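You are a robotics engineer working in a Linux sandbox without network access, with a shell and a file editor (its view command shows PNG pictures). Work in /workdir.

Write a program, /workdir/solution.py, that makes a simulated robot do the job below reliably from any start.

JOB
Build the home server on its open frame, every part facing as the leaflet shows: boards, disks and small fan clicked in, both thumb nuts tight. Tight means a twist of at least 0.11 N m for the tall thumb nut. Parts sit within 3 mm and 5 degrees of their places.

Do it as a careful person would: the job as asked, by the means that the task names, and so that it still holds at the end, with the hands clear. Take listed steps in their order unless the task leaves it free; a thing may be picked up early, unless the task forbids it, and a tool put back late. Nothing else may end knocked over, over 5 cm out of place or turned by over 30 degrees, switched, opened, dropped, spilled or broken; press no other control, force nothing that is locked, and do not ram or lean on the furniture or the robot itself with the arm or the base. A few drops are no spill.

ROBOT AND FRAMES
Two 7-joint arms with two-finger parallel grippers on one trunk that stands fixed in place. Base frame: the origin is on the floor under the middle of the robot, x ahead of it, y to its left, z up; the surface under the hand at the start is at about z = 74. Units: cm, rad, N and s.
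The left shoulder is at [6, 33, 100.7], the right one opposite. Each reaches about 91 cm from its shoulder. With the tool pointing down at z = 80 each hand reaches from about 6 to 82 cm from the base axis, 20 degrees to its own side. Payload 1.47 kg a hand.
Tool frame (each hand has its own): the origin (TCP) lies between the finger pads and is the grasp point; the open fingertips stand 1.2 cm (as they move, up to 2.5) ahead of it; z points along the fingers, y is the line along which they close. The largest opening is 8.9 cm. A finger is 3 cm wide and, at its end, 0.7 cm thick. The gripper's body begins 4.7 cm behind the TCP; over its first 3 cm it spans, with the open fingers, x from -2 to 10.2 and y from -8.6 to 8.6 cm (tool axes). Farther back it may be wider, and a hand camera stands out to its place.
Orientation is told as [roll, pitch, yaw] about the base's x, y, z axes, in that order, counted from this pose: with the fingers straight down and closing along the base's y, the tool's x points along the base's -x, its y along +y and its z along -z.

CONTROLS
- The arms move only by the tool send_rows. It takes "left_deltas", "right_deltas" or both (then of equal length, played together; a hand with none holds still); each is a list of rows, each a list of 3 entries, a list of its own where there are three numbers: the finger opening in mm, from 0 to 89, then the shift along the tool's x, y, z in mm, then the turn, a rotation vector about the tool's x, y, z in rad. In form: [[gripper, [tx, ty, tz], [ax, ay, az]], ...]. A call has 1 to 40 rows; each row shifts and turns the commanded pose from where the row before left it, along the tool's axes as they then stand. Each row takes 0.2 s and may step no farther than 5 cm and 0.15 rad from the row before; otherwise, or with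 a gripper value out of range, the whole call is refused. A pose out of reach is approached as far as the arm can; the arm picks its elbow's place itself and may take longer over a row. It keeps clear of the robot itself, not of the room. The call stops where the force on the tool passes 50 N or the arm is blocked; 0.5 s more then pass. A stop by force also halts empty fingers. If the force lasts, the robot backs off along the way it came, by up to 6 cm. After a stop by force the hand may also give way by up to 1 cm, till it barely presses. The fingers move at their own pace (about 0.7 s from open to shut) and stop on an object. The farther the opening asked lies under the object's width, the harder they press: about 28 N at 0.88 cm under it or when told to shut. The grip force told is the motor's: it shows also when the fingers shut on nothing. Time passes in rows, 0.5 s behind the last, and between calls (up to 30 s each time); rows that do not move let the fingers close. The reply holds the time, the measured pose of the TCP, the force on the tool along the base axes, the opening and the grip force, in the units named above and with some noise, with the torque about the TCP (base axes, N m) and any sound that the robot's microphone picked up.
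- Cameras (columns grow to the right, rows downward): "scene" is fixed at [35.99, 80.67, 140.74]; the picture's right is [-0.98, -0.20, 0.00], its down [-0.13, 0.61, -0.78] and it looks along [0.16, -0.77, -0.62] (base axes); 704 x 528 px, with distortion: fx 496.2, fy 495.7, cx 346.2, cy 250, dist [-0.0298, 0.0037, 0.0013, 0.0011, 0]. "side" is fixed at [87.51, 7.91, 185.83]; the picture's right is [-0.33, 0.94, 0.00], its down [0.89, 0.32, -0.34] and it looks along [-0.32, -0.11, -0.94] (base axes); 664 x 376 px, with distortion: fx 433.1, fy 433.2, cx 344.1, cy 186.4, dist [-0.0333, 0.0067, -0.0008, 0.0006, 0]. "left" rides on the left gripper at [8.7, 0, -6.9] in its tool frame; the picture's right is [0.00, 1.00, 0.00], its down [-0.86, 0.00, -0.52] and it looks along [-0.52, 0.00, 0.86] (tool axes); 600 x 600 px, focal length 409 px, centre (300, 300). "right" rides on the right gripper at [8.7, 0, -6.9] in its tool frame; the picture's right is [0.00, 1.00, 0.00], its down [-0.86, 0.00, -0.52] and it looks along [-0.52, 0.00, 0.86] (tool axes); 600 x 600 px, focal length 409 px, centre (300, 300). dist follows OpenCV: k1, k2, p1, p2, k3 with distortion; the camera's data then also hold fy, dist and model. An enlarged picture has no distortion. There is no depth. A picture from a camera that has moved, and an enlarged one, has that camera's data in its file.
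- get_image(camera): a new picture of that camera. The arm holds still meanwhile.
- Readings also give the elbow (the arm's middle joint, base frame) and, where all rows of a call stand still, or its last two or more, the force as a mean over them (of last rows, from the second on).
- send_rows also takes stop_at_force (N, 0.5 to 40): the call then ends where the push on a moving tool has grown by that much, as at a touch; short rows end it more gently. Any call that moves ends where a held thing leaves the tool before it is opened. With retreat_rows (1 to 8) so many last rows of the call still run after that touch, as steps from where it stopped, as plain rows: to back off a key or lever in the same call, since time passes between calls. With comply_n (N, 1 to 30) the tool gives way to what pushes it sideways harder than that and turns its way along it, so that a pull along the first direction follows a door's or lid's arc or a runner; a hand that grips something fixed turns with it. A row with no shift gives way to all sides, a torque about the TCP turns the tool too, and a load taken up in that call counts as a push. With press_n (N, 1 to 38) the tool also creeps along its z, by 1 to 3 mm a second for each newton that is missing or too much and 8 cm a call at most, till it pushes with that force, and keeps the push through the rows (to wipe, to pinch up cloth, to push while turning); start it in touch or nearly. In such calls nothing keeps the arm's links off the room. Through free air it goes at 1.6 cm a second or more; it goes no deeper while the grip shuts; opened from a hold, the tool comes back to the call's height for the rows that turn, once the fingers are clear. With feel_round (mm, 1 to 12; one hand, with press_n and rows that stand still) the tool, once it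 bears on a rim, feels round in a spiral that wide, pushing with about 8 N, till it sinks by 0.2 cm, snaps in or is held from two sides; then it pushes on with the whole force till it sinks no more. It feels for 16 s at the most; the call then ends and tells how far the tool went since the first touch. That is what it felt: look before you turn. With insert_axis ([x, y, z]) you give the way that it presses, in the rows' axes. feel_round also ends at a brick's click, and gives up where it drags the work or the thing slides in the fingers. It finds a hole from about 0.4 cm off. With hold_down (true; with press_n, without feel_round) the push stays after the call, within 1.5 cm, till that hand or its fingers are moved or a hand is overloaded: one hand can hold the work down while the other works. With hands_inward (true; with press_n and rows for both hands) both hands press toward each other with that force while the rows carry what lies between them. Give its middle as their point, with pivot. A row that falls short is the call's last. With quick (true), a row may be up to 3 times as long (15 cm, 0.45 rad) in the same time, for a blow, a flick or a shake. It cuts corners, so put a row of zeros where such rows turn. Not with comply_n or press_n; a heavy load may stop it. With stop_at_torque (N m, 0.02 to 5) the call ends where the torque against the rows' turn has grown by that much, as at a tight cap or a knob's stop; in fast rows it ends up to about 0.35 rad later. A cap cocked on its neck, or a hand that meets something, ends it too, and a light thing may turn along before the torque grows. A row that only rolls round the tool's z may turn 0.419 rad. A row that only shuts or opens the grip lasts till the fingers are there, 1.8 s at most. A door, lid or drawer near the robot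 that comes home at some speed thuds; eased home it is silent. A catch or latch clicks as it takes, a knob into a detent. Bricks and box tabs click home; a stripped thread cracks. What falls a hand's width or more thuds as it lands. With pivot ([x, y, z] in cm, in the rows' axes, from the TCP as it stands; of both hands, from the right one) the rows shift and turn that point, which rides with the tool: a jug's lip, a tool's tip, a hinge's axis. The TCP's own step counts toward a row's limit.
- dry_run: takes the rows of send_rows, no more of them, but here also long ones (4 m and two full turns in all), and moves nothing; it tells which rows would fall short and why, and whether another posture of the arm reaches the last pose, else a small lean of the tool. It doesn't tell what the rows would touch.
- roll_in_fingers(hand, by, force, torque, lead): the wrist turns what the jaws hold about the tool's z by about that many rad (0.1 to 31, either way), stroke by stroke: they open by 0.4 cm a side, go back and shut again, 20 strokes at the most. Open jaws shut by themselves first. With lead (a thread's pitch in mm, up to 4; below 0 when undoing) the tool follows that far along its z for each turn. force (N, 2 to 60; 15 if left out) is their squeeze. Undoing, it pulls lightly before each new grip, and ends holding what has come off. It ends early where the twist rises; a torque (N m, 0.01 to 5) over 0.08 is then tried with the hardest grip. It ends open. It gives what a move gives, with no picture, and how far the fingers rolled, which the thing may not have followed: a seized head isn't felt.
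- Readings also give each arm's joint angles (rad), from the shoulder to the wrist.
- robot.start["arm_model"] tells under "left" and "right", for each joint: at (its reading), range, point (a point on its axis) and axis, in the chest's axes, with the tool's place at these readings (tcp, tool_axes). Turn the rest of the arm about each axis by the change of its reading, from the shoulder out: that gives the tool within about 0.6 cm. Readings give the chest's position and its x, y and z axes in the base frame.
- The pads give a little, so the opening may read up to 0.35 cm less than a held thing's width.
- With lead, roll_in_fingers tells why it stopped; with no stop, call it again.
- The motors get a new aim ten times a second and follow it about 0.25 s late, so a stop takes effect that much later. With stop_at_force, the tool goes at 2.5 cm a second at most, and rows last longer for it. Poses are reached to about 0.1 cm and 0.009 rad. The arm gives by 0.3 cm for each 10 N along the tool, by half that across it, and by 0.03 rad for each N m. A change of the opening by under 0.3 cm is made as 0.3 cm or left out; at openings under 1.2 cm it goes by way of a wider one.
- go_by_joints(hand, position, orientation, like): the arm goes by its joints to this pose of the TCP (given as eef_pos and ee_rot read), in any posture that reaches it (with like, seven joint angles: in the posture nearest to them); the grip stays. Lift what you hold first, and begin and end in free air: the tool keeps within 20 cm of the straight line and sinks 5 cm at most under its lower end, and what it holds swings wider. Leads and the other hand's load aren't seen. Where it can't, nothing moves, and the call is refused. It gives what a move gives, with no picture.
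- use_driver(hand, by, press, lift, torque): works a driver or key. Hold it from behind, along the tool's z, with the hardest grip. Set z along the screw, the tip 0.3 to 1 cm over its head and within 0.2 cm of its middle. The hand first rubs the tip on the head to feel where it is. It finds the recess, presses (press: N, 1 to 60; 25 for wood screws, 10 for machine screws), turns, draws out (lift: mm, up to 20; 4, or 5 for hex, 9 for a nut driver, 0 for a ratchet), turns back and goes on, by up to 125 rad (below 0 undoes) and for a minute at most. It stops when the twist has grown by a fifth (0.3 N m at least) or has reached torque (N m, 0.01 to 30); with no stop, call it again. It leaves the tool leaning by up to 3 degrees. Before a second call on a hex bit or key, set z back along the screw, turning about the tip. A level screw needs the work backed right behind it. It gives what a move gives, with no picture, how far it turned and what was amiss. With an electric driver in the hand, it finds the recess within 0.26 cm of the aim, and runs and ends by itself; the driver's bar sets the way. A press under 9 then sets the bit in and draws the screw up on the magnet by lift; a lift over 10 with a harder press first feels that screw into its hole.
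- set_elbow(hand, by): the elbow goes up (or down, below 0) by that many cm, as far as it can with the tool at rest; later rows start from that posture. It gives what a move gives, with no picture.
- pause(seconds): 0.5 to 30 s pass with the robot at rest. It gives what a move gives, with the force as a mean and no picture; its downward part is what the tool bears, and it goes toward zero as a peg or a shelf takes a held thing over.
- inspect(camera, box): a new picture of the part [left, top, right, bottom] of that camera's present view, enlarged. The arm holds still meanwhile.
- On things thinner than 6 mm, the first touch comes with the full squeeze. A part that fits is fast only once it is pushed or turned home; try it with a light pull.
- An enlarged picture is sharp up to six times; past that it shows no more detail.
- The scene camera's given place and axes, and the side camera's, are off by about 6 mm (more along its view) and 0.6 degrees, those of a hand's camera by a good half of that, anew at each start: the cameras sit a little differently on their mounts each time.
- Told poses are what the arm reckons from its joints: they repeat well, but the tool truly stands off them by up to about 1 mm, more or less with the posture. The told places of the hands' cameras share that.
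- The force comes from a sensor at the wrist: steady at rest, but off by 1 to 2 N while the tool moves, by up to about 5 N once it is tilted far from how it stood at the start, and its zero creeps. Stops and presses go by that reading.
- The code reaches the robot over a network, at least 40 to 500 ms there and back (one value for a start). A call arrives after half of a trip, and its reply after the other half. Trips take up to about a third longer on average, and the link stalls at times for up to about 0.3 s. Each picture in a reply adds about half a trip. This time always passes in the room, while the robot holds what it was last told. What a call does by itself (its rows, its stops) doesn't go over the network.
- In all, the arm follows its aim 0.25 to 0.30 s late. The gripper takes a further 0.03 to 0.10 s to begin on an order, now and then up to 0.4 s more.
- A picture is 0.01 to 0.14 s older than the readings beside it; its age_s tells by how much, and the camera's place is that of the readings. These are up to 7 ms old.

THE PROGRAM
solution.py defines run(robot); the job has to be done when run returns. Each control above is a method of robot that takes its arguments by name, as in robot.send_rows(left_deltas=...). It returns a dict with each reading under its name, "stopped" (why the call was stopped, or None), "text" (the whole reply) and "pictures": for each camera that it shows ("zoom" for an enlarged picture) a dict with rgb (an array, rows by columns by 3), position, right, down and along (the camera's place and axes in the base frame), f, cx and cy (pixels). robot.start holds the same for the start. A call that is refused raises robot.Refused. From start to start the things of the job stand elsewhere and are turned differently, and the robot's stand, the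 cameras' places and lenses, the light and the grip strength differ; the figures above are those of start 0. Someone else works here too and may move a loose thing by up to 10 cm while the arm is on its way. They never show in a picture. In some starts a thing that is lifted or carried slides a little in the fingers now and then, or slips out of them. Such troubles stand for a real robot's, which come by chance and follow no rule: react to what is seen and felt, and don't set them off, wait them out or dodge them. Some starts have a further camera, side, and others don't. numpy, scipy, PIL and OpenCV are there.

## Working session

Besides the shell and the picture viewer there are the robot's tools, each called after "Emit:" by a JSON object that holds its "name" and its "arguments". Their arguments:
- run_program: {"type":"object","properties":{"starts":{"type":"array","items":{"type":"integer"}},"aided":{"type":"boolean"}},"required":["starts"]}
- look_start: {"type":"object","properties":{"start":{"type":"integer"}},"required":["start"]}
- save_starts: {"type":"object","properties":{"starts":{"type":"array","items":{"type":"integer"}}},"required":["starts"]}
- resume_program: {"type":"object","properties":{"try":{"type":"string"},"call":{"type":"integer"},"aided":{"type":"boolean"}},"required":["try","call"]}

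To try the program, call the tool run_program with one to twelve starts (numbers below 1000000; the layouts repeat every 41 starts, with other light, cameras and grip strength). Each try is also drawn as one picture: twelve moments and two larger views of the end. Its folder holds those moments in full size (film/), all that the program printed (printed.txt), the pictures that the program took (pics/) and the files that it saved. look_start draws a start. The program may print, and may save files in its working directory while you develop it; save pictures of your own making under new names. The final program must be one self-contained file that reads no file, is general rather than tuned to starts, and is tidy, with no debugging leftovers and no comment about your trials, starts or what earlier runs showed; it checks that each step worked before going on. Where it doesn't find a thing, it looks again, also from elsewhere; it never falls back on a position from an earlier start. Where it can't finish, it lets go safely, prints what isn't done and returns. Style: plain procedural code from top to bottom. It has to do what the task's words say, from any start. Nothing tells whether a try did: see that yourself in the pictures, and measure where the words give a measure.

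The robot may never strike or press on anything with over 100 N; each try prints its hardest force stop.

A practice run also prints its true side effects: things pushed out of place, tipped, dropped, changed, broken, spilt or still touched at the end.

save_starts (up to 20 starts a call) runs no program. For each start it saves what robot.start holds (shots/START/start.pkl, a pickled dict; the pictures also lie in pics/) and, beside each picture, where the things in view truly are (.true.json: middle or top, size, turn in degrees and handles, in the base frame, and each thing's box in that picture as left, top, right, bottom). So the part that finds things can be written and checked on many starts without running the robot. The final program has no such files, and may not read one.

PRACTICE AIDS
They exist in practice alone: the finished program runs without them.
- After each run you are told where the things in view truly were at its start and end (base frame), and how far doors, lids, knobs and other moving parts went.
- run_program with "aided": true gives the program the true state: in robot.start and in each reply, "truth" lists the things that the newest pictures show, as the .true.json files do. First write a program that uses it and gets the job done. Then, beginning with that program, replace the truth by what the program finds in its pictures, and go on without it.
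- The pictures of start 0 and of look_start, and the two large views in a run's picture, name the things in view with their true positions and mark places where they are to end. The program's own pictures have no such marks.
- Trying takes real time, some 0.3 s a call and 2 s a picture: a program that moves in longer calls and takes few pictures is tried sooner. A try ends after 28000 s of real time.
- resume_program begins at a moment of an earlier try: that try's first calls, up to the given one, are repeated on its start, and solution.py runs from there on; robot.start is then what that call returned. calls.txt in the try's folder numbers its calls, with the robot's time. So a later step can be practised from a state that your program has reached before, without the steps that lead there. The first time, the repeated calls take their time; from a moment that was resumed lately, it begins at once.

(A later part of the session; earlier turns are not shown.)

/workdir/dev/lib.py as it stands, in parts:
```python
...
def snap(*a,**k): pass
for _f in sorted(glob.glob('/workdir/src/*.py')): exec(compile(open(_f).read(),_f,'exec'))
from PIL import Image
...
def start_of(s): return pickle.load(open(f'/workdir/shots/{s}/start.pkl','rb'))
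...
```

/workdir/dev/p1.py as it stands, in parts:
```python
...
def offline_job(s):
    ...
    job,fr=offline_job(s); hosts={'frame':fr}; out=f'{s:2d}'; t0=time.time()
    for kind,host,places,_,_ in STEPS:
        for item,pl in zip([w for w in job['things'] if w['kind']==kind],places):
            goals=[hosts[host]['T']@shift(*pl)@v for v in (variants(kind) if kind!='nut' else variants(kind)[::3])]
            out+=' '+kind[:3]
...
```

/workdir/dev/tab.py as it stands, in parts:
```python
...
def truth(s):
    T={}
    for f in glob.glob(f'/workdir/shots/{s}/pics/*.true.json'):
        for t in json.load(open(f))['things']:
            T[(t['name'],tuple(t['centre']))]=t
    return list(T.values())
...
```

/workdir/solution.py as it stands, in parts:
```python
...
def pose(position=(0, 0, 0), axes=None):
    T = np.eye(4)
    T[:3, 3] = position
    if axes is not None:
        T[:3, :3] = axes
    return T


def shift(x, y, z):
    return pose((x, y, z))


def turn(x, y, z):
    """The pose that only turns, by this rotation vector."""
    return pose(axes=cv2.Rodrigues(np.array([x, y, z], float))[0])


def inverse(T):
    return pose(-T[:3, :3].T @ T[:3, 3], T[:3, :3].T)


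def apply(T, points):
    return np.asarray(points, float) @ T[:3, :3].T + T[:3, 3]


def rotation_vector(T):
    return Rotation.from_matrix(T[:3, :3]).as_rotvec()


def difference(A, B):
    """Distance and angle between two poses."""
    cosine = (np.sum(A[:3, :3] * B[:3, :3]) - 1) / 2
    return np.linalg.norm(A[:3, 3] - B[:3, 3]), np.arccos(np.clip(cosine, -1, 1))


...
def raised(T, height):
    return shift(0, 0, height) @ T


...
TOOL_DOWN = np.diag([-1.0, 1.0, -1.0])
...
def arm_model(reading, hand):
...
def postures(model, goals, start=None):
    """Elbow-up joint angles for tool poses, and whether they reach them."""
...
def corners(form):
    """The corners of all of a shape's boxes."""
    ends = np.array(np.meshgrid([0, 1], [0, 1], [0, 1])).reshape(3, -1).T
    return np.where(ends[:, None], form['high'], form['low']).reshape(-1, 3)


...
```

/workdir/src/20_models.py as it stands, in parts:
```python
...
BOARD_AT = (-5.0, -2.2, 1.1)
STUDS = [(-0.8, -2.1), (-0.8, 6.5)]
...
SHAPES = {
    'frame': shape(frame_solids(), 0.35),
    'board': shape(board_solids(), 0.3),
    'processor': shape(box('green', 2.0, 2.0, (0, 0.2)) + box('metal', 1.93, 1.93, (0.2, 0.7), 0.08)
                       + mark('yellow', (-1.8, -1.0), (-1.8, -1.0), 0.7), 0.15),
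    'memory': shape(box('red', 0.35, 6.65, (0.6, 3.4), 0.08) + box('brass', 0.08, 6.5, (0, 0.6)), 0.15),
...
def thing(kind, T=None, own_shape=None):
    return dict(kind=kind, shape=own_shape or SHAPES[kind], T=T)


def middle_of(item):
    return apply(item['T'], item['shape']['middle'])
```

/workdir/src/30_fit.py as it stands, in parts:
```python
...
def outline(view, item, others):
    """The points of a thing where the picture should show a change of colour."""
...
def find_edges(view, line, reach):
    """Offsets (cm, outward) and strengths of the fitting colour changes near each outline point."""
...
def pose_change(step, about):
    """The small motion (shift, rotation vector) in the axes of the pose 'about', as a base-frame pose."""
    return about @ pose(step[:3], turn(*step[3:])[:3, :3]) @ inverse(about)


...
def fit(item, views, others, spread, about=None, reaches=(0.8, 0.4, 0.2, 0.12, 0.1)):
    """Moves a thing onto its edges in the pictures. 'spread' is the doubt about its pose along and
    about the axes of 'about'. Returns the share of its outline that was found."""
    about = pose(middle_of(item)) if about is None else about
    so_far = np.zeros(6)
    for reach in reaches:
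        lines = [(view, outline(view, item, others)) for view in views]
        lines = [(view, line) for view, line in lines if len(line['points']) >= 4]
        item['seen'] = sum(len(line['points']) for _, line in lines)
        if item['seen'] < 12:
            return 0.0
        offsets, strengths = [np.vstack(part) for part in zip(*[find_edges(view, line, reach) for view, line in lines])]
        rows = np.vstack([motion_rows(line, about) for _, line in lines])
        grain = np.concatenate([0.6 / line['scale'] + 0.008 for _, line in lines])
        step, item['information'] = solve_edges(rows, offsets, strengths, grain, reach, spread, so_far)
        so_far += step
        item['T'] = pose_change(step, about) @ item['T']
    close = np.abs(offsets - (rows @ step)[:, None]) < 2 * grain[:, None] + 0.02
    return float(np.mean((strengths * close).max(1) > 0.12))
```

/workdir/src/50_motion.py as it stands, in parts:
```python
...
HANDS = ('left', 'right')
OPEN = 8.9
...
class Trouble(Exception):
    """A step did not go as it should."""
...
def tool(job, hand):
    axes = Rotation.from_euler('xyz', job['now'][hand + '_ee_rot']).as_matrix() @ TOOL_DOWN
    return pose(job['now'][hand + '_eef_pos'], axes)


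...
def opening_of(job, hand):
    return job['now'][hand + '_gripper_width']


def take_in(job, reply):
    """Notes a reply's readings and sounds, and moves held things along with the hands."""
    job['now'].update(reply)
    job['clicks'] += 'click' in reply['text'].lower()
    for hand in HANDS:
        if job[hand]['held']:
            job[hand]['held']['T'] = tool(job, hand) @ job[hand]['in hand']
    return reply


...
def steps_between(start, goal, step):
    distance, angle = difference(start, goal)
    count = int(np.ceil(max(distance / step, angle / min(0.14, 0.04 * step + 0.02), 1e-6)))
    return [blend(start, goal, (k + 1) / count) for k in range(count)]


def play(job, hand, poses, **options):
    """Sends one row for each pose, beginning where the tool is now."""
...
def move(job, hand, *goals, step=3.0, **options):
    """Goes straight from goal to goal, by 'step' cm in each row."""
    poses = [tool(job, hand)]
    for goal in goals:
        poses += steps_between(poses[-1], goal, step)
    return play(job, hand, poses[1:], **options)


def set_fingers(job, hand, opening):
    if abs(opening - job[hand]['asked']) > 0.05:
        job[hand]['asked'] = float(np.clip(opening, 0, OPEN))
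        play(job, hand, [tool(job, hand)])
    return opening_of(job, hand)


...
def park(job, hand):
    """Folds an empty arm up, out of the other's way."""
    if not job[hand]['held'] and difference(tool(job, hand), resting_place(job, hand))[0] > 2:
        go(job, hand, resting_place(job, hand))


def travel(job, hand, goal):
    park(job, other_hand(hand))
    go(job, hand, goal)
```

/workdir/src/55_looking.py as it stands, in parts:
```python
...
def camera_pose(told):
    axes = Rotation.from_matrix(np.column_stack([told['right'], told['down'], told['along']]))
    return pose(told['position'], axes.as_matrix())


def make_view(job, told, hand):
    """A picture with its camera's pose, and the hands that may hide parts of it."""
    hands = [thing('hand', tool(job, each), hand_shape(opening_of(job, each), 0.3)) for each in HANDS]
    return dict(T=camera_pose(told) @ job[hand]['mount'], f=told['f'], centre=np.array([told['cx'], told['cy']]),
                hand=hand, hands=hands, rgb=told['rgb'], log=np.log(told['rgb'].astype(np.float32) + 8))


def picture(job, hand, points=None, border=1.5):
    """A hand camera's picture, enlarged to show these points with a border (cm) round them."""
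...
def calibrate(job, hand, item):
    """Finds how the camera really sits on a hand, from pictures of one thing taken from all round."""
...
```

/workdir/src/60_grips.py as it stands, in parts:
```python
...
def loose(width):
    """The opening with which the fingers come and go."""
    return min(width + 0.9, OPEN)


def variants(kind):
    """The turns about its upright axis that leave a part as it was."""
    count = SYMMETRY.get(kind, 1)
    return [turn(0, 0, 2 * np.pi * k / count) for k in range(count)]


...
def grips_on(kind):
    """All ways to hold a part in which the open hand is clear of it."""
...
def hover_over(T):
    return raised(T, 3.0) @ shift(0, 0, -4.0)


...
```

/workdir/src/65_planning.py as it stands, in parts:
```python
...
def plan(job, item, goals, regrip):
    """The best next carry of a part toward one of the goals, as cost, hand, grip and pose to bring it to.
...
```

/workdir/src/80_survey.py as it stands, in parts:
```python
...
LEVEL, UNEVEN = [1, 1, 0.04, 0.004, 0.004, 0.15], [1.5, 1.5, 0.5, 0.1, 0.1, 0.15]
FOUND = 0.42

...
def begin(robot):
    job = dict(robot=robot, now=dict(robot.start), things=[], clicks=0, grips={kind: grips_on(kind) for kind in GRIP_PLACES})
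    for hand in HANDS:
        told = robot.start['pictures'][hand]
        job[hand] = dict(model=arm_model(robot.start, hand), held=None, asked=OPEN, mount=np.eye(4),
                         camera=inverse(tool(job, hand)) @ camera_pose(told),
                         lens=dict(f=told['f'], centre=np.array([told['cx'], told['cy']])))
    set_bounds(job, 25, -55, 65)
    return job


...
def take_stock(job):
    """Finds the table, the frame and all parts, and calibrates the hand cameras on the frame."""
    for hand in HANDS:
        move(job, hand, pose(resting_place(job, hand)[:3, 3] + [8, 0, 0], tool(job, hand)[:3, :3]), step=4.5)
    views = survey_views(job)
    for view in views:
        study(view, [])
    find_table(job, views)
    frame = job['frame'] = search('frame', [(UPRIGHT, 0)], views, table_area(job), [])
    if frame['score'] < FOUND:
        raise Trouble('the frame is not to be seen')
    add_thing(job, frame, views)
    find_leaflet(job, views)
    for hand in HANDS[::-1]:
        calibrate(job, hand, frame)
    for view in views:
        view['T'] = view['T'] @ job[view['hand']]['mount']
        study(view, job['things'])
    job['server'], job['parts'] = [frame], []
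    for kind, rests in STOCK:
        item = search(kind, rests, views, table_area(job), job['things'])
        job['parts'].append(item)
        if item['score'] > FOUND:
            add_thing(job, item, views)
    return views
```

```bash
cd /workdir && python3 - <<'E'
def sub(f,*pairs):
    p='/workdir/src/'+f; s=open(p).read()
    for a,b in zip(pairs[::2],pairs[1::2]):
        assert s.count(a)==1,(f,a,s.count(a)); s=s.replace(a,b)
    open(p,'w').write(s)
import inspect
open('/workdir/dev/ed.py','w').write('''def sub(f,*pairs):
    p='/workdir/src/'+f if '/' not in f else f; s=open(p).read()
    for a,b in zip(pairs[::2],pairs[1::2]):
        assert s.count(a)==1,(f,a,s.count(a)); s=s.replace(a,b)
    open(p,'w').write(s)
def between(f,a,b,new):
    p='/workdir/src/'+f; s=open(p).read(); i=s.index(a); j=s.index(b,i) if b else len(s)
    open(p,'w').write(s[:i]+new+s[j:])
''')
sub('30_fit.py',
'''    """Moves a thing onto its edges in the pictures. 'spread' is the doubt about its pose along and
    about the axes of 'about'. Returns the share of its outline that was found."""''',
'''    """Moves a thing, with all that is mounted on it, onto its edges in the pictures. 'spread' is the doubt
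    about its pose along and about the axes of 'about'. Returns the share of its outline that was found."""''',
"    so_far = np.zeros(6)\n","    so_far, group = np.zeros(6), [item] + item['mounted']\n",
"[(view, outline(view, item, others)) for view in views]","[(view, outline(view, each, others)) for view in views for each in group]",
"        item['T'] = pose_change(step, about) @ item['T']\n","        for each in group:\n            each['T'] = pose_change(step, about) @ each['T']\n")
sub('20_models.py',"shape=own_shape or SHAPES[kind], T=T)","shape=own_shape or SHAPES[kind], T=T, mounted=[])",
"def middle_of(item):","def corners_of(item):\n    return apply(item['T'], corners(item['shape']))\n\n\ndef middle_of(item):")
sub('50_motion.py',
'''    axes = Rotation.from_euler('xyz', job['now'][hand + '_ee_rot']).as_matrix() @ TOOL_DOWN
    return pose(job['now'][hand + '_eef_pos'], axes)
''','''    return job[hand]['tool']


def tool_is_at(job, hand, T):
    job[hand]['tool'] = T
    if job[hand]['held']:
        job[hand]['held']['T'] = T @ job[hand]['in hand']
''',
'''        if job[hand]['held']:
            job[hand]['held']['T'] = tool(job, hand) @ job[hand]['in hand']
    return reply''','''        axes = Rotation.from_euler('xyz', reply[hand + '_ee_rot']).as_matrix() @ TOOL_DOWN
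        tool_is_at(job, hand, pose(reply[hand + '_eef_pos'], axes))
    return reply''',
"def take_in(","def force_on(job, hand):\n    return np.array(job['now'][hand + '_wrist_force'])\n\n\ndef take_in(")
sub('55_looking.py',"    hands = [thing('hand'","    tool_is_at(job, hand, camera_pose(told) @ inverse(job[hand]['camera']))\n    hands = [thing('hand'")
sub('80_survey.py','''    job = dict(robot=robot, now=dict(robot.start), things=[], clicks=0, grips={kind: grips_on(kind) for kind in GRIP_PLACES})
    for hand in HANDS:
        told = robot.start['pictures'][hand]
        job[hand] = dict(model=arm_model(robot.start, hand), held=None, asked=OPEN, mount=np.eye(4),
                         camera=inverse(tool(job, hand)) @ camera_pose(told),
                         lens=dict(f=told['f'], centre=np.array([told['cx'], told['cy']])))
''','''    job = dict(robot=robot, now={}, things=[], clicks=0, grips={kind: grips_on(kind) for kind in GRIP_PLACES})
    for hand in HANDS:
        job[hand] = dict(model=arm_model(robot.start, hand), held=None, asked=OPEN, mount=np.eye(4))
    take_in(job, robot.start)
    for hand in HANDS:
        told = robot.start['pictures'][hand]
        job[hand].update(camera=inverse(tool(job, hand)) @ camera_pose(told),
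                         lens=dict(f=told['f'], centre=np.array([told['cx'], told['cy']])))
''',
"    job['server'], job['parts'] = [frame], []\n","    job['parts'] = []\n",
"        job['parts'].append(item)\n","        job['parts'].append(item)\n        note('found', kind, round(item['score'], 2), told_pose(item)) #D\n",
"        calibrate(job, hand, frame)\n","        calibrate(job, hand, frame)\n        note('mount', hand, job[hand]['mount'][:3, 3], rotation_vector(job[hand]['mount']) * 1000, told_pose(frame)) #D\n",
"FOUND = 0.42","FOUND = 0.38")
E
cat > src/70_seats.py <<'E'


# ---------------------------------------------------------------- the leaflet's steps

def on_board(x, y, z):
    return tuple(np.add(BOARD_AT, (x, y, z)))


# Each step: the part, its places on the frame, how far it slides in, and whether it clicks.
STEPS = [('board', [BOARD_AT], 0.8, True),
         ('processor', [on_board(-0.8, 2.2, 0.62)], 0.3, False),
         ('memory', [on_board(4.7, 1.2, 0.26), on_board(7.1, 1.2, 0.26)], 0.6, True),
         ('cooler', [on_board(-0.8, 2.2, 1.16)], 1.4, False),
         ('nut', [on_board(*stud, 1.94) for stud in STUDS], 1.2, False),
         ('small fan', [on_board(-0.8, 2.2, 4.36)], 0.4, True),
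         ('card', [on_board(-1.5, -6.6, 0.26)], 0.6, True),
         ('disk', [(6.0, -2.5, 0.5), (8.8, -2.5, 0.5)], 2.3, True),
         ('power supply', [(13.8, -2.5, 0.5)], 1.8, False),
         ('large fan', [(-10.0, 9.3, 0.5), (0.0, 9.3, 0.5)], 2.8, False)]
E
cat > src/85_handling.py <<'E'


# ---------------------------------------------------------------- picking up and putting down

IN_HAND = [0.4, 0.04, 0.4, 0.015, 0.1, 0.015]
SEEN = 0.45


def level_nut(item):
    """Turns a lying nut about its own axis till its y points up, as its grips are laid out that way."""
    if item['kind'] == 'nut' and abs(item['T'][2, 2]) < 0.7:
        item['T'] = item['T'] @ turn(0, 0, -np.arctan2(item['T'][2, 0], item['T'][2, 1]))


def seen_in_place(job, hand, item, spread=(0.7, 0.7, 0.06, 0.015, 0.015, 0.12)):
    """Fits a resting part anew, from where the hand is; False if it is not where it was."""
    view, before = picture(job, hand, corners_of(item), 2.0), item['T']
    share = fit(item, [view], job['things'], spread)
    note('see', item['kind'], round(share, 2), item['seen'], told_pose(item), 'moved', told_change(before, item['T'])) #D
    snap(job, 'see ' + item['kind'], view, [item]) #D
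    if share < SEEN:
        item['T'] = before
    level_nut(item)
    return share >= SEEN


def look_in_hand(job, hand, view, spread=IN_HAND):
    """Finds how the held part sits in the fingers."""
    item, here = job[hand]['held'], tool(job, hand)
    before = item['T'] #D
    share = fit(item, [view], job['things'], spread, here)
    note('in hand', item['kind'], round(share, 2), item['seen'], told_change(inverse(here) @ before, inverse(here) @ item['T']), opening_of(job, hand)) #D
    job[hand]['in hand'] = inverse(here) @ item['T']
    return share


def trim(job, hand, goal):
    """Takes out what a move has left between the tool and its goal."""
    for _ in range(2):
        distance, angle = difference(tool(job, hand), goal)
        if distance + 6 * angle > 0.09:
            move(job, hand, goal, step=0.5)


def take_hold(job, hand, item, grip):
    """Shuts the fingers on a part, which centres it between the pads."""
    width = set_fingers(job, hand, max(grip['width'] - 1.5, 0) if not grip.get('tips') else 0)
    note('grip', item['kind'], grip['width'], width) #D
    if not (3.5 if grip.get('tips') else grip['width'] - 0.45) < width < grip['width'] + 0.3:
        raise Trouble('the fingers did not shut properly on the %s' % item['kind'])
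    job[hand].update({'held': item, 'in hand': inverse(tool(job, hand)) @ item['T'], 'width': width})
    if not grip.get('tips'):
        error = job[hand]['in hand'] @ grip['T']
        twist = rotation_vector(error)
        job[hand]['in hand'] = shift(error[0, 3], 0, error[2, 3]) @ turn(0, twist[1], 0) @ inverse(grip['T'])


def check_hold(job, hand):
    if opening_of(job, hand) < job[hand]['width'] - 0.3:
        item, job[hand]['held'] = job[hand]['held'], None
        raise Trouble('the %s slipped out of the fingers' % item['kind'])


def pick_up(job, hand, item, grip):
    travel(job, hand, hover_over(item['T'] @ grip['T']))
    if not seen_in_place(job, hand, item):
        raise Trouble('the %s is not where it was' % item['kind'])
    set_fingers(job, hand, loose(grip['width']))
    goal = item['T'] @ grip['T']
    if (move(job, hand, raised(goal, 3.5), step=1.5)['stopped']
            or move(job, hand, goal, step=0.4, stop_at_force=6)['stopped']):
        raise Trouble('the fingers touched something on their way to the %s' % item['kind'])
    trim(job, hand, goal)
    take_hold(job, hand, item, grip)
    here = tool(job, hand)
    play(job, hand, steps_between(here, raised(here, 2.5), 0.4) + steps_between(raised(here, 2.5), raised(here, 7.0), 1.2))
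    check_hold(job, hand)
    view = picture(job, hand, corners_of(item), 1.5)
    look_in_hand(job, hand, view)
    snap(job, 'hold ' + item['kind'], view, [item]) #D


def bring(job, hand, T):
    """Carries the held part to this pose in free air."""
    goal = T @ inverse(job[hand]['in hand'])
    travel(job, hand, goal)
    check_hold(job, hand)


def let_go(job, hand):
    """Opens the fingers and draws the hand back to where it can look at the part."""
    set_fingers(job, hand, loose(job[hand]['width'] + 0.1))
    job[hand]['held'], here = None, tool(job, hand)
    play(job, hand, steps_between(here, raised(here, 3.0), 0.6) + steps_between(raised(here, 3.0), hover_over(here), 1.5))


def put_down(job, hand, T):
    item = job[hand]['held']
    bring(job, hand, raised(T, 3.0))
    view = picture(job, hand, corners_of(item), 1.5)
    look_in_hand(job, hand, view)
    goal = T @ inverse(job[hand]['in hand'])
    move(job, hand, raised(goal, 0.6), step=0.5, stop_at_force=6)
    move(job, hand, raised(goal, -0.6), step=0.1, stop_at_force=3)
    note('down', item['kind'], told_change(T, item['T']), force_on(job, hand)) #D
    let_go(job, hand)
    item['T'] = raised(item['T'], T[2, 3] - item['T'][2, 3])
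    if not seen_in_place(job, hand, item):
        raise Trouble('the %s did not stay as it was put down' % item['kind'])


# ---------------------------------------------------------------- fitting a part in

def look_at_seat(job, hand, seat):
    """Finds the held part and the server in the same picture."""
    item, frame = job[hand]['held'], job['frame']
    view = picture(job, hand, np.vstack([corners_of(item), apply(frame['T'] @ seat, corners(item['shape']))]), 4.0)
    look_in_hand(job, hand, view)
    before = frame['T'] #D
    share = fit(frame, [view], job['things'], [0.3, 0.3, 0.002, 0.0002, 0.0002, 0.02], frame['T'] @ seat, (0.6, 0.3, 0.15, 0.1))
    note('server', round(share, 2), frame['seen'], told_change(inverse(before @ seat) @ before @ seat, inverse(before @ seat) @ frame['T'] @ seat)) #D
    snap(job, 'seat ' + item['kind'], view, [item, frame] + frame['mounted']) #D
    if share < SEEN:
        raise Trouble('the frame is not where it was')


def height_over(job, item, seat):
    return (middle_of(item) - apply(job['frame']['T'] @ seat, item['shape']['middle']))[2]


def press(job, hand, force, **options):
    """Pushes straight down with this force."""
    here = tool(job, hand)
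    return play(job, hand, [here] * 4, press_n=force, insert_axis=list(-here[2, :3]), **options)


def put_in(job, hand, seat, slide, clicks):
    item, frame, heard = job[hand]['held'], job['frame'], job['clicks']

    def over(height):
        return raised(frame['T'] @ seat, height) @ inverse(job[hand]['in hand'])

    bring(job, hand, raised(frame['T'] @ seat, slide + 3.0))
    look_at_seat(job, hand, seat)
    move(job, hand, over(slide + 0.7), step=0.5, stop_at_force=6)
    look_at_seat(job, hand, seat)
    move(job, hand, over(slide + 0.3), step=0.3)
    trim(job, hand, over(slide + 0.3))
    note('lined', told_change(np.eye(4), inverse(frame['T'] @ seat) @ item['T']), force_on(job, hand)) #D
    move(job, hand, over(-0.5), step=0.12, stop_at_force=5)
    note('touch', told_change(np.eye(4), inverse(frame['T'] @ seat) @ item['T']), force_on(job, hand)) #D
    if item['kind'] == 'nut':
        for _ in range(3):
            reply = take_in(job, job['robot'].roll_in_fingers(hand=hand, by=25, force=20, torque=0.16, lead=1.0))
            note('rolled', told_change(np.eye(4), inverse(frame['T'] @ seat) @ item['T']), reply['stopped']) #D
            if reply['stopped']:
                break
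    else:
        if height_over(job, item, seat) > max(slide - 0.35, 0.3):
            press(job, hand, 8, feel_round=4)
            note('felt', told_change(np.eye(4), inverse(frame['T'] @ seat) @ item['T']), force_on(job, hand)) #D
        for force in (15, 25, 37) if clicks else (10,):
            if job['clicks'] == heard:
                press(job, hand, force)
                note('pressed', force, told_change(np.eye(4), inverse(frame['T'] @ seat) @ item['T']), force_on(job, hand), job['clicks'] - heard) #D
    let_go(job, hand)
    item['T'] = frame['T'] @ seat
    view = picture(job, hand, corners_of(item), 4.0)
    fit(frame, [view], job['things'], [0.3, 0.3, 0.002, 0.0002, 0.0002, 0.02], frame['T'] @ seat, (0.4, 0.2, 0.1))
    item['T'] = frame['T'] @ seat
    share = fit(item, [view], job['things'], [0.05, 0.05, 0.5, 0.04, 0.04, 0.02])
    note('SEATED', item['kind'], round(share, 2), item['seen'], told_change(np.eye(4), inverse(frame['T'] @ seat) @ item['T']), job['clicks'] - heard) #D
    snap(job, 'in ' + item['kind'], view, [item]) #D
    item['T'] = frame['T'] @ seat
    frame['mounted'].append(item)
E
cat > dev/x2.py <<'E'
def run(robot):
    job=resume(robot)
    if job is None:
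        job=begin(Spy(robot)); take_stock(job); job['todo']=[(k,shift(*p),s,c) for k,P,s,c in STEPS for p in P]
    while job['todo']:
        checkpoint(job)
        kind,seat,slide,clicks=job['todo'].pop(0)
        try:
            item=[p for p in job['parts'] if p['kind']==kind and p['score']>FOUND][0]; job['parts']=[p for p in job['parts'] if p is not item]
            for leg in range(4):
                level_nut(item)
                seats=[seat@v for v in variants(kind)]
                goals=[job['frame']['T']@v for v in seats]
                cost,hand,grip,T=plan(job,item,goals,REGRIP*(1+leg))
                if hand is None: raise Trouble('no plan')
                pick_up(job,hand,item,grip)
                k=[i for i,g in enumerate(goals) if g is T]
                if k: put_in(job,hand,seats[k[0]],slide,clicks); break
                put_down(job,hand,T)
        except (Trouble,IndexError) as e:
            note('TROUBLE',kind,e)
            for h in HANDS:
                if job[h]['held']: return
                if tool(job,h)[2,3]<88:
                    set_fingers(job,h,opening_of(job,h)+1); move(job,h,raised(tool(job,h),7),step=1)
            if kind=='board': return
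    for h in HANDS: park(job,h)
E
cat > dev/spy.py <<'E'
import pickle,base64,zlib,time
np.set_printoptions(precision=2,suppress=True,linewidth=250)
STATE=dict(calls=0,t=0,snaps=0)
def note(*a):
    with open('log.txt','a') as f: print('%d %.0f'%(STATE['calls'],STATE['t']),*a,file=f)
def told_pose(item):
    T=item['T']; return '%s yaw %.1f tilt %.1f'%(middle_of(item),np.degrees(np.arctan2(T[1,0],T[0,0])),np.degrees(np.arccos(np.clip(T[2,2],-1,1))))
def told_change(A,B):
    return '(%.2f %.2f %.2f | %.1f %.1f %.1f)'%(*(B[:3,3]-A[:3,3]),*np.degrees(rotation_vector(B@inverse(A))))
def snap(job,name,view,items):
    im=view['rgb'].copy()
    for it in items:
        L=outline(view,it,job['things'])
        if len(L['points'])<1: continue
        o,s=find_edges(view,L,0.1)
        ok=(s*(np.abs(o)<2*(0.6/L['scale']+0.008)[:,None]+0.02)).max(1)>0.12
        for p,k in zip(L['pixels'],ok): cv2.circle(im,(int((p[0]-.5)*16),int((p[1]-.5)*16)),18,(0,255,0) if k else (255,0,255),-1,cv2.LINE_AA,4)
    cv2.imwrite('s%03d_%s.jpg'%(STATE['calls'],name.replace(' ','_')),im[...,::-1])
    keep=lambda t:dict(kind=t['kind'],T=t['T'])
    pickle.dump(dict(view=dict({k:view[k] for k in('T','f','centre','hand')},png=cv2.imencode('.png',view['rgb'])[1]),tools={h:(tool(job,h),opening_of(job,h)) for h in HANDS},items=[keep(t) for t in items],things=[keep(t) for t in job['things']]),open('v%03d.pkl'%STATE['calls'],'wb'))
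class Spy:
    def __init__(s,r): s.r=r; s.start=r.start; s.Refused=r.Refused
    def __getattr__(s,name):
        def call(**k):
            STATE['calls']+=1
            try: rep=getattr(s.r,name)(**k)
            except s.Refused as e: note('REFUSED',name,e); STATE['calls']-=1; raise
            STATE['t']=rep.get('time',STATE['t'])
            extra=[l for l in rep['text'].split('\n') if not l.startswith(('time','left_','right_','chest'))]
            h=k.get('hand') or k.get('camera') or ('left' if 'left_deltas' in k else 'right')
            with open('calls.log','a') as f: print(STATE['calls'],STATE['t'],name,h,{a:(len(b) if a.endswith('deltas') else np.round(b,2).tolist() if not isinstance(b,str) else b) for a,b in k.items() if a not in('hand','camera','like')},*[rep.get(h+x) for x in('_eef_pos','_wrist_force','_moment','_gripper_width')],rep.get('stopped'),'|',' / '.join(extra),file=f)
            return rep
        return call
def checkpoint(job):
    pickle.dump(dict({k:v for k,v in job.items() if k not in('robot','grips')},now={k:v for k,v in job['now'].items() if k not in('pictures','truth')},STATE=STATE),open('c%03d.pkl'%STATE['calls'],'wb')); note('CHECKPOINT')
SAVED=None
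def resume(robot):
    if SAVED is None: return None
    job=pickle.loads(zlib.decompress(base64.b64decode(SAVED))); STATE.update(job.pop('STATE'))
    job.update(robot=Spy(robot),grips={kind: grips_on(kind) for kind in GRIP_PLACES})
    for it in job['things']+job['parts']:
        if it['kind'] in SHAPES: it['shape']=SHAPES[it['kind']]
    return job
E
cat > dev/build.py <<'E'
#!/usr/bin/env python3
# usage: build.py [tail files | checkpoint.pkl ...]  -> /workdir/solution.py ; no arguments: the final program
import glob,sys,base64,zlib
s=''.join(open(f).read() for f in sorted(glob.glob('/workdir/src/*.py')))
if len(sys.argv)==1: s=''.join(l for l in s.splitlines(True) if not l.rstrip().endswith('#D'))
else: s+='\n\n'+open('/workdir/dev/spy.py').read()
for f in sys.argv[1:]:
    if f.endswith('.pkl'): s+='\nSAVED=%r\n'%base64.b64encode(zlib.compress(open(f,'rb').read()))
    elif f!='dev': s+='\n\n'+open(f).read()
open('/workdir/solution.py','w').write(s); compile(s,'solution.py','exec'); print(len(s.splitlines()),'lines')
E
cat > dev/fake.py <<'E'
# kinematic stand-in for the robot, to catch slips in the code before a real try
from lib import *
class Fake:
    class Refused(Exception): pass
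    def __init__(s,n):
        s.start=start_of(n); s.start['truth']=truth(n); s.r=dict(s.start); s.m={h:arm_model(s.start,h) for h in HANDS}; s.n=0
        s.cam={h:inverse(s.tool(h))@camera_pose(s.start['pictures'][h]) for h in HANDS}
    def tool(s,h): return pose(s.r[h+'_eef_pos'],Rotation.from_euler('xyz',s.r[h+'_ee_rot']).as_matrix()@TOOL_DOWN)
    def _set(s,h,T,q):
        q,ok=postures(s.m[h],[T],q)
        if not ok[0]: print('FAKE unreachable',h,T[:3,3],q)
        s.r[h+'_eef_pos']=list(T[:3,3]); s.r[h+'_ee_rot']=list(Rotation.from_matrix(T[:3,:3]@TOOL_DOWN).as_euler('xyz')); s.r[h+'_joint angles']=list(q[0])
    def send_rows(s,**k):
        for h in HANDS:
            for g,t,a in k.get(h+'_deltas',[]):
                assert np.linalg.norm(t)<=50 and np.linalg.norm(a)<=0.15,(t,a)
                s._set(h,s.tool(h)@pose(np.array(t)/10,turn(*a)[:3,:3]),np.array(s.r[h+'_joint angles'])); s.r[h+'_gripper_width']=g/10; s.r['time']+=.2
        s.r['time']+=.5; return dict(s.r,text='',stopped=None)
    def go_by_joints(s,hand,position,orientation,like):
        s._set(hand,pose(position,Rotation.from_euler('xyz',orientation).as_matrix()@TOOL_DOWN),np.array(like)); s.r['time']+=2; return dict(s.r,text='',stopped=None)
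    def pause(s,seconds): return dict(s.r,text='',stopped=None)
    def roll_in_fingers(s,**k): return dict(s.r,text='',stopped='tight')
    def get_image(s,camera):
        T=s.tool(camera)@s.cam[camera]; p=dict(s.start['pictures'][camera],position=T[:3,3],right=T[:3,0],down=T[:3,1],along=T[:3,2])
        return dict(pictures={camera:p,'zoom':p},text='')
    def inspect(s,camera,box): return s.get_image(camera)
E
cat > dev/f1.py <<'E'
# runs the built dev program on the stand-in, with perception stubbed
import os; os.makedirs('/tmp/f',exist_ok=True); os.chdir('/tmp/f'); os.system('rm -f /tmp/f/*')
import sys; sys.path.insert(0,'/workdir/dev')
from p1 import offline_job,Fake
G={}; exec(compile(open('/workdir/solution.py').read(),'solution.py','exec'),G)
for n in map(int,sys.argv[1:]):
    oj,fr=offline_job(n)
    def stock(job):
        job.update({k:oj[k] for k in('things','bare','table','bounds')},frame=fr,parts=[dict.update(w,score=1) or w for w in oj['things'] if w['kind'] not in('frame','holder')])
    def fit(item,*a,**k): item['seen']=99; return 1.0
    def hold(job,hand,item,grip):
        w=G['set_fingers'](job,hand,grip['width']); job[hand].update({'held':item,'in hand':G['inverse'](G['tool'](job,hand))@item['T'],'width':w})
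    G.update(take_stock=stock,fit=fit,take_hold=hold,snap=lambda *a:0)
    G['run'](Fake(n)); os.system('grep -E "TROUBLE" log.txt; tail -1 log.txt; rm log.txt')
E
sed -i "s/for kind,host,places,_,_ in STEPS/for kind,places,_,_ in STEPS/; s/hosts\[host\]/fr/" dev/p1.py
python3 dev/build.py dev/x2.py && python3 dev/f1.py 1 9
```

```text
1487 lines
362 449 SEATED large fan 1.0 99 (0.00 0.00 0.00 | 0.0 0.0 0.0) 0
774 505 SEATED large fan 1.0 99 (0.00 0.00 0.00 | 0.0 0.0 0.0) 0
FAKE unreachable right [70.29 15.   85.69] [[ 0.73  1.49 -0.11  0.11 -0.26  1.17  0.8 ]]
FAKE unreachable right [69.63 15.   86.85] [[ 0.74  1.47 -0.09  0.11 -0.28  1.2   0.81]]
FAKE unreachable right [68.96 15.   88.  ] [[ 0.75  1.45 -0.09  0.11 -0.28  1.23  0.81]]
```

Emit:
{"name": "run_program", "arguments": {"starts": [1,20,26]}}

```text
start 1: the program ran to its end; ended at 334 s after 163 calls; force stops 0; side effects: pc cooler is still touched; picture: runs/012_start1/film.png
truly, at the start (base frame, cm): open computer frame middle [58.2, 9.2, 75.7], turned -92.0 degrees; processor middle [52.2, 34.0, 75.3], turned -97.0 degrees; copper cooler middle [52.0, 56.1, 75.8], turned 90.0 degrees; large case fan middle [60.2, -23.3, 78.0], turned -78.0 degrees; large case fan middle [73.5, -23.8, 78.0], turned -115.0 degrees; power supply middle [68.2, -13.3, 78.1], turned -95.0 degrees; motherboard middle [65.9, 39.7, 77.1], turned -80.0 degrees; small orange fan middle [41.9, 54.7, 74.7], turned -66.0 degrees; tall thumb nut middle [40.4, -7.0, 74.8], turned -150.0 degrees; tall thumb nut middle [42.4, 45.6, 74.8], turned -152.0 degrees; red memory stick middle [46.4, -15.1, 76.3], turned -83.0 degrees; blue disk middle [47.8, -27.5, 78.1], turned -83.0 degrees; red memory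 stick middle [46.8, -19.2, 76.3], turned -83.0 degrees; blue disk middle [48.3, -31.7, 78.1], turned -83.0 degrees; network card middle [71.1, -39.3, 74.7], turned 137.0 degrees; slotted parts holder middle [47.3, -23.4, 75.2], turned -83.0 degrees
truly, at the end (base frame, cm): open computer frame middle [58.2, 9.2, 75.7], turned -92.0 degrees; processor middle [58.3, 15.0, 76.6], turned -92.0 degrees; copper cooler middle [58.4, 15.0, 80.2], turned -91.0 degrees; large case fan middle [60.2, -23.3, 78.0], turned -78.0 degrees; large case fan middle [73.5, -23.8, 78.0], turned -115.0 degrees; power supply middle [68.2, -13.3, 78.1], turned -95.0 degrees; motherboard middle [56.1, 14.3, 77.4], turned -92.0 degrees; small orange fan middle [41.9, 54.7, 74.7], turned -66.0 degrees; tall thumb nut middle [40.4, -7.0, 74.8], turned -150.0 degrees; tall thumb nut middle [42.4, 45.6, 74.8], turned -152.0 degrees; red memory stick middle [57.1, 7.1, 77.9], turned 89.0 degrees; blue disk middle [47.8, -27.6, 78.1], turned -83.0 degrees; red memory stick middle [57.2, 9.5, 77.9], turned 88.0 degrees; blue disk middle [48.3, -31.8, 78.1], turned -83.0 degrees; network card middle [71.1, -39.3, 74.7], turned 137.0 degrees; black foam pad middle [52.2, 34.0, 74.5], turned -97.0 degrees

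start 20: the program ran to its end; ended at 386 s after 221 calls; force stops 0; side effects: pc nut1 is still touched; picture: runs/012_start20/film.png
truly, at the start (base frame, cm): open computer frame middle [61.0, -0.6, 75.7], turned 94.0 degrees; processor middle [48.2, 20.9, 75.3], turned -75.0 degrees; copper cooler middle [39.2, 2.2, 75.8], turned -151.0 degrees; large case fan middle [59.1, -37.5, 78.0], turned -102.0 degrees; large case fan middle [71.9, -25.4, 78.0], turned -106.0 degrees; power supply middle [65.3, -46.9, 78.1], turned -80.0 degrees; motherboard middle [57.8, 46.0, 76.4], turned -110.0 degrees; small orange fan middle [49.2, 29.7, 74.7], turned -177.0 degrees; tall thumb nut middle [41.6, 13.4, 74.8], turned 166.0 degrees; tall thumb nut middle [40.1, -10.6, 74.8], turned 34.0 degrees; red memory stick middle [42.4, -25.3, 76.3], turned -97.0 degrees; blue disk middle [41.0, -37.8, 78.1], turned -97.0 degrees; red memory stick middle [41.9, -29.5, 76.3], turned -97.0 degrees; blue disk middle [40.5, -42.0, 78.1], turned -97.0 degrees; network card middle [41.4, -33.7, 77.9], turned -7.0 degrees; slotted parts holder middle [41.4, -33.6, 75.2], turned -97.0 degrees
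truly, at the end (base frame, cm): open computer frame middle [60.9, -0.6, 75.7], turned 93.0 degrees; processor middle [61.3, -6.5, 76.5], turned 94.0 degrees; copper cooler middle [61.3, -6.5, 78.6], turned -85.0 degrees; large case fan middle [59.1, -37.5, 78.0], turned -102.0 degrees; large case fan middle [71.9, -25.4, 78.0], turned -106.0 degrees; power supply middle [65.3, -46.9, 78.1], turned -80.0 degrees; motherboard middle [63.4, -5.5, 77.3], turned 94.0 degrees; small orange fan middle [49.2, 29.7, 74.7], turned -177.0 degrees; tall thumb nut middle [41.6, 13.4, 74.8], turned 166.0 degrees; tall thumb nut middle [65.1, -5.8, 80.8], turned -177.0 degrees; red memory stick middle [61.9, -0.9, 77.7], turned -86.0 degrees; blue disk middle [40.9, -37.8, 78.1], turned -97.0 degrees; red memory stick middle [61.8, 1.5, 77.6], turned -86.0 degrees; blue disk middle [40.5, -42.0, 78.1], turned -97.0 degrees; network card middle [41.4, -33.7, 77.9], turned -7.0 degrees; black foam pad middle [48.2, 20.9, 74.5], turned -75.0 degrees

start 26: the program ran to its end; ended at 428 s after 243 calls; force stops 0; side effects: pc nut1 is still touched; picture: runs/012_start26/film.png
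truly, at the start (base frame, cm): open computer frame middle [60.5, 7.4, 75.7], turned -86.0 degrees; processor middle [45.8, 36.6, 75.3], turned -76.0 degrees; copper cooler middle [42.0, 23.4, 75.8], turned 7.0 degrees; large case fan middle [62.4, -27.4, 78.0], turned -72.0 degrees; large case fan middle [76.7, -24.1, 78.0], turned -103.0 degrees; power supply middle [84.1, -16.2, 78.1], turned 9.0 degrees; motherboard middle [67.8, 47.2, 77.1], turned 75.0 degrees; small orange fan middle [52.5, 50.9, 74.7], turned 176.0 degrees; tall thumb nut middle [61.6, 31.3, 74.8], turned -28.0 degrees; tall thumb nut middle [53.0, 42.4, 74.8], turned -18.0 degrees; red memory stick middle [48.3, -13.3, 76.3], turned -90.0 degrees; blue disk middle [48.2, -25.9, 78.1], turned -90.0 degrees; red memory stick middle [48.3, -17.5, 76.3], turned -90.0 degrees; blue disk middle [48.2, -30.1, 78.1], turned -90.0 degrees; network card middle [56.2, -40.1, 74.7], turned 5.0 degrees; slotted parts holder middle [48.2, -21.7, 75.2], turned -90.0 degrees
truly, at the end (base frame, cm): open computer frame middle [60.5, 7.4, 75.7], turned -86.0 degrees; processor middle [60.2, 13.2, 76.6], turned -86.0 degrees; copper cooler middle [60.3, 13.3, 78.7], turned -86.0 degrees; large case fan middle [62.4, -27.4, 78.0], turned -72.0 degrees; large case fan middle [76.7, -24.1, 78.0], turned -103.0 degrees; power supply middle [84.1, -16.2, 78.1], turned 9.0 degrees; motherboard middle [58.0, 12.3, 77.4], turned -86.0 degrees; small orange fan middle [52.5, 50.9, 74.7], turned 176.0 degrees; tall thumb nut middle [42.0, -5.0, 76.1], turned 85.0 degrees; tall thumb nut middle [64.0, 13.3, 83.4], turned -86.0 degrees; red memory stick middle [59.5, 7.6, 77.9], turned 94.0 degrees; blue disk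 middle [48.2, -25.9, 78.1], turned -90.0 degrees; red memory stick middle [59.7, 5.2, 77.7], turned 94.0 degrees; blue disk middle [48.2, -30.1, 78.1], turned -90.0 degrees; network card middle [56.2, -40.1, 74.7], turned 5.0 degrees; black foam pad middle [45.8, 36.6, 74.5], turned -76.0 degrees
```

```bash
cd /workdir/runs && cut -c1-170 012_start20/log.txt | grep -v CHECK; cat 012_start20/printed.txt
```

```text
37 61 mount right [-0.14 -0.39 -0.3 ] [5.63 2.68 1.44] [60.96 -0.66 75.57] yaw 93.5 tilt 0.1
50 80 mount left [ 0.19  0.01 -0.35] [2.18 2.81 0.46] [61.02 -0.6  75.57] yaw 93.5 tilt 0.1
50 80 found board 0.79 [57.9  46.11 76.1 ] yaw -110.0 tilt 4.5
50 80 found holder 0.71 [ 41.42 -33.54  75.03] yaw -96.9 tilt 0.2
50 80 found memory 0.74 [ 42.35 -25.26  76.25] yaw 83.2 tilt 0.1
50 80 found memory 0.75 [ 41.85 -29.41  76.27] yaw 83.2 tilt 0.1
50 80 found disk 0.64 [ 40.37 -41.87  78.1 ] yaw 82.9 tilt 0.0
50 80 found disk 0.47 [ 40.79 -37.67  78.09] yaw 82.7 tilt 0.0
50 80 found power supply 0.83 [ 65.32 -46.88  77.87] yaw -80.2 tilt 0.0
50 80 found large fan 0.8 [ 59.1  -37.47  77.78] yaw 77.7 tilt 0.1
50 80 found large fan 0.77 [ 71.88 -25.39  77.81] yaw 74.1 tilt 0.1
50 80 found cooler 0.65 [39.35  2.29 75.58] yaw 29.1 tilt 0.1
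50 80 found small fan 0.69 [49.23 29.76 74.52] yaw 3.2 tilt 0.0
50 80 found card 0.26 [ 37.96 -33.3   77.71] yaw -5.4 tilt 2.6
50 80 found processor 0.77 [48.18 20.98 75.2 ] yaw -74.8 tilt 0.0
50 80 found nut 0.68 [ 40.07 -10.47  74.75] yaw 32.6 tilt 90.0
50 80 found nut 0.64 [41.84 13.47 74.73] yaw 167.4 tilt 90.0
50 80 plan board 0.6 left {'T': array([[-0.  , -0.26, -0.97],
       [-7.3 ,  0.08,  4.59]]), 'width': np.float64(2.4000000000000004), 'down': array([-0., -0., -1.]), 'cost': np.float64(0.4033650519031141)} [63.53 -5.45 75.09]
53 115 see board 0.87 481 [57.66 46.04 76.13] yaw -110.1 tilt 4.9 moved (-0.25 -0.08 0.03 | -0.3 0.2 -0.2)
59 123 grip board 2.4000000000000004 2.4
61 126 in hand board 0.75 217 (-0.03 0.01 -0.05 | 0.2 0.0 0.1) 2.4
67 132 in hand board 0.88 214 (0.01 0.00 -0.00 | 0.1 0.2 -0.0) 2.4
67 132 server 0.91 22 (0.05 -0.15 0.00 | 0.0 0.0 -0.1)
69 134 in hand board 0.89 214 (-0.01 0.02 0.01 | 0.1 -0.0 0.0) 2.4
69 134 server 1.0 17 (-0.03 0.02 0.00 | 0.0 0.0 0.0)
72 137 lined (0.03 -0.04 1.16 | -0.2 0.1 0.0) [ 0.1  0.  -3. ]
73 139 touch (0.02 -0.00 0.48 | -0.1 -0.0 0.0) [-0.5  0.2 -1.9]
74 149 felt (0.05 -0.08 0.49 | 0.3 -0.3 -0.4) [-1.1  0.2 -0.7]
75 150 pressed 15 (-0.01 -0.08 0.42 | -0.3 -0.4 -0.1) [-9.1  6.  12.2] 0
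76 152 pressed 25 (-0.02 -0.08 0.41 | -0.5 -0.6 -0.1) [-16.1   9.9  22.4] 0
77 153 pressed 37 (-0.02 -0.16 0.24 | -0.4 -0.4 -0.1) [-18.4  14.3  32.2] 0
80 158 SEATED board 0.96 365 (0.02 0.06 0.44 | -0.2 0.0 0.0) 0
80 158 plan processor 1.4 left {'T': array([[ 0.  ,  0.  , -1.  ],
       [ 0.  ,  0.  ,  2.68]]), 'width': np.float64(3.9), 'down': array([-0., -0., -1.]), 'cost': np.float64(0.0)} [61.57 -6.36 75.71]
84 164 see processor 0.96 117 [48.19 20.97 75.15] yaw -74.7 tilt 0.2 moved (0.01 -0.01 -0.06 | 0.1 -0.2 0.1)
90 171 grip processor 3.9 4.0
92 174 in hand processor 1.0 66 (-0.31 0.00 0.32 | -0.1 -3.0 0.0) 4.0
96 180 in hand processor 1.0 63 (-0.12 0.00 0.11 | -0.1 -1.7 0.1) 4.0
96 180 server 0.62 244 (0.13 -0.31 0.00 | -0.0 -0.0 1.0)
98 182 in hand processor 1.0 67 (-0.22 -0.00 0.24 | 0.1 -2.9 -0.1) 4.0
98 182 server 0.6 220 (-0.17 -0.13 0.00 | -0.0 0.0 -0.8)
100 185 lined (-0.02 -0.01 0.63 | 0.1 0.2 0.1) [-0.1 -0.3 -0.8]
101 187 touch (-0.02 -0.06 0.08 | -0.2 -0.1 0.2) [-0.2  0.3  0.8]
102 188 pressed 10 (-0.04 -0.09 0.05 | -0.5 -0.0 0.1) [-6.1  4.5 10.5] 0
105 192 SEATED processor 0.95 112 (-0.04 0.15 0.01 | 1.1 0.2 0.6) 0
105 192 plan memory 0.0 right {'T': array([[ 0.  , -0.  , -1.  ],
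       [ 0.  ,  0.  ,  4.47]]), 'width': np.float64(0.7), 'down': array([-0., -0., -1.]), 'cost': np.float64(0.0)} [62.43 -0.72 75.36]
109 199 see memory 0.75 51 [ 42.62 -25.38  76.25] yaw 83.1 tilt 0.1 moved (0.27 -0.13 -0.00 | 0.0 -0.0 -0.2)
115 207 grip memory 0.7 0.68
117 209 in hand memory 1.0 42 (-0.19 -0.01 0.26 | 0.2 -0.6 0.1) 0.68
121 214 in hand memory 0.89 47 (-0.08 -0.00 0.02 | 0.1 0.4 0.1) 0.68
121 214 server 0.73 789 (-0.20 0.51 0.00 | 0.0 0.0 0.2)
123 216 in hand memory 0.97 39 (0.07 0.00 0.03 | -0.1 -0.7 -0.1) 0.68
123 216 server 0.66 636 (0.00 -0.02 0.00 | 0.0 0.0 -0.2)
124 217 lined (0.06 0.04 0.92 | 0.2 -0.2 0.0) [-0.2 -0.2  0. ]
125 219 touch (0.09 -0.01 0.43 | 0.3 -0.2 0.0) [-0.2 -0.4  0.9]
126 237 felt (0.05 -0.09 0.33 | -0.1 -1.5 2.1) [-0.5  4.7  8.4]
127 238 pressed 15 (0.07 -0.07 0.30 | -0.1 -1.5 2.2) [-4.   3.  15.3] 0
128 239 pressed 25 (0.08 -0.07 0.18 | -0.4 -1.5 2.2) [-9.4 -0.2 24.5] 0
129 241 pressed 37 (0.10 -0.35 -0.49 | -1.1 -1.4 2.2) [-9.7 -1.6 30.9] 0
132 245 SEATED memory 0.93 15 (-0.01 0.01 0.29 | -0.2 1.0 0.6) 0
132 245 plan memory 1.7 right {'T': array([[ 0.  , -0.  , -1.  ],
       [ 0.  ,  0.  ,  4.95]]), 'width': np.float64(0.7), 'down': array([-0., -0., -1.]), 'cost': np.float64(0.33999999999999997)} [61.84  1.49 75.36]
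136 250 see memory 0.8 51 [ 42.17 -29.51  76.27] yaw 83.1 tilt 0.1 moved (0.33 -0.10 -0.00 | -0.0 -0.0 -0.1)
140 256 grip memory 0.7 0.68
142 258 in hand memory 0.97 29 (-0.31 0.00 0.15 | 0.0 -1.6 0.0) 0.68
146 263 in hand memory 1.0 39 (-0.05 0.00 0.15 | -0.1 0.5 0.1) 0.68
146 263 server 0.83 839 (-0.01 0.02 0.00 | 0.0 0.0 -0.0)
148 265 in hand memory 0.69 36 (-0.10 -0.01 0.15 | -0.0 -0.3 0.1) 0.68
148 265 server 0.75 669 (-0.01 0.01 0.00 | -0.0 0.0 -0.1)
151 268 lined (-0.01 -0.06 0.89 | -0.4 0.3 -0.2) [ 0.  -0.3 -0.1]
152 270 touch (0.05 0.10 0.23 | -0.0 -0.1 0.1) [-0.4 -0.6 -0.2]
153 272 pressed 15 (0.07 0.09 0.18 | -0.0 0.1 0.1) [-8.  -5.  14.8] 0
154 273 pressed 25 (0.18 0.08 0.14 | -0.0 0.1 0.2) [-14.1  -7.5  24.8] 0
155 274 pressed 37 (0.06 -0.21 -0.61 | -0.6 -0.1 0.2) [-13.3  -9.7  29.8] 0
158 278 SEATED memory 0.89 54 (-0.01 0.02 0.24 | 0.5 0.6 0.4) 0
158 278 plan cooler 0.1 right {'T': array([[ 0.  , -0.  , -1.  ],
       [ 0.  ,  0.  ,  3.82]]), 'width': np.float64(5.56), 'down': array([-0., -0., -1.]), 'cost': np.float64(0.0)} [61.29 -6.47 76.26]
162 284 see cooler 0.84 189 [39.14  2.16 75.55] yaw 28.6 tilt 1.1 moved (-0.19 -0.15 -0.03 | -0.9 -0.6 -0.5)
166 290 grip cooler 5.56 5.59
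168 293 in hand cooler 0.84 88 (-0.06 0.01 -0.02 | -0.1 -0.6 0.1) 5.59
172 298 in hand cooler 0.88 72 (0.32 -0.01 -0.24 | 0.0 4.0 0.1) 5.59
172 298 server 0.7 505 (0.08 -0.01 0.00 | -0.0 -0.0 0.3)
174 300 in hand cooler 0.88 74 (-0.05 -0.01 0.04 | 0.1 -0.4 -0.1) 5.59
174 300 server 0.67 382 (0.01 -0.02 0.00 | -0.0 -0.0 0.1)
177 304 lined (-0.15 -0.07 1.77 | 0.2 0.6 -0.1) [ 9.9  0.6 -4.9]
178 306 touch (-0.02 -0.07 1.39 | -0.0 0.0 0.0) [ 2.   0.6 -2.5]
179 323 felt (-0.07 -0.12 0.39 | -0.3 0.4 0.4) [1.  3.3 0.5]
180 324 pressed 10 (-0.07 -0.15 0.38 | -0.5 0.3 0.5) [-3.6  0.9  9.5] 0
183 329 SEATED cooler 0.68 114 (-0.04 -0.01 -1.29 | -0.6 1.5 0.3) 0
183 329 plan nut 5.3 right {'T': array([[ 0.  , -0.87, -0.5 ],
       [ 0.  ,  2.34,  3.82]]), 'width': np.float64(1.64), 'down': array([ 0., -1.,  0.]), 'cost': np.float64(0.37250000000000005)} [37.3 -5.7 74. ]
186 334 see nut 0.95 83 [ 40.08 -10.69  74.71] yaw 34.4 tilt 89.1 moved (-0.04 -0.25 -0.08 | -0.8 -0.5 1.8)
190 340 grip nut 1.64 1.67
192 343 in hand nut 1.0 12 (0.09 -0.01 0.07 | 0.1 0.5 0.0) 1.67
198 350 in hand nut 1.0 12 (0.03 -0.00 0.02 | 0.0 0.6 0.0) 1.67
200 353 down nut (-0.00 0.04 0.17 | -0.0 0.0 -0.2) [ 0.7 -0.2 -0.2]
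203 357 see nut 0.96 57 [37.28 -5.64 76.09] yaw 29.8 tilt 0.8 moved (0.00 -0.00 -0.01 | -0.7 -0.4 0.0)
203 357 plan nut 0.2 right {'T': array([[ 0. ,  0. , -1. ],
       [ 0. ,  0. ,  5.5]]), 'width': np.float64(1.64), 'down': array([ 0.,  0., -1.]), 'cost': np.float64(0.0)} [65.44 -6.08 77.03]
209 367 see nut 0.96 70 [37.13 -5.48 76.07] yaw 30.8 tilt 1.2 moved (-0.12 0.19 -0.03 | 0.7 -0.8 1.0)
213 373 grip nut 1.64 1.65
215 376 in hand nut 0.95 42 (-0.08 -0.02 0.14 | 0.2 -1.8 0.0) 1.65
219 382 in hand nut 1.0 41 (0.19 0.00 -0.06 | -0.0 1.9 0.0) 1.65
219 382 server 0.79 14 (0.18 -0.18 0.00 | -0.0 0.0 0.2)
221 386 in hand nut 1.0 36 (-0.04 0.00 0.03 | -0.0 0.1 0.0) 1.65
221 386 server 0.0 6 (0.00 0.00 0.00 | -0.0 0.0 0.0)
221 386 TROUBLE nut the frame is not where it was
```

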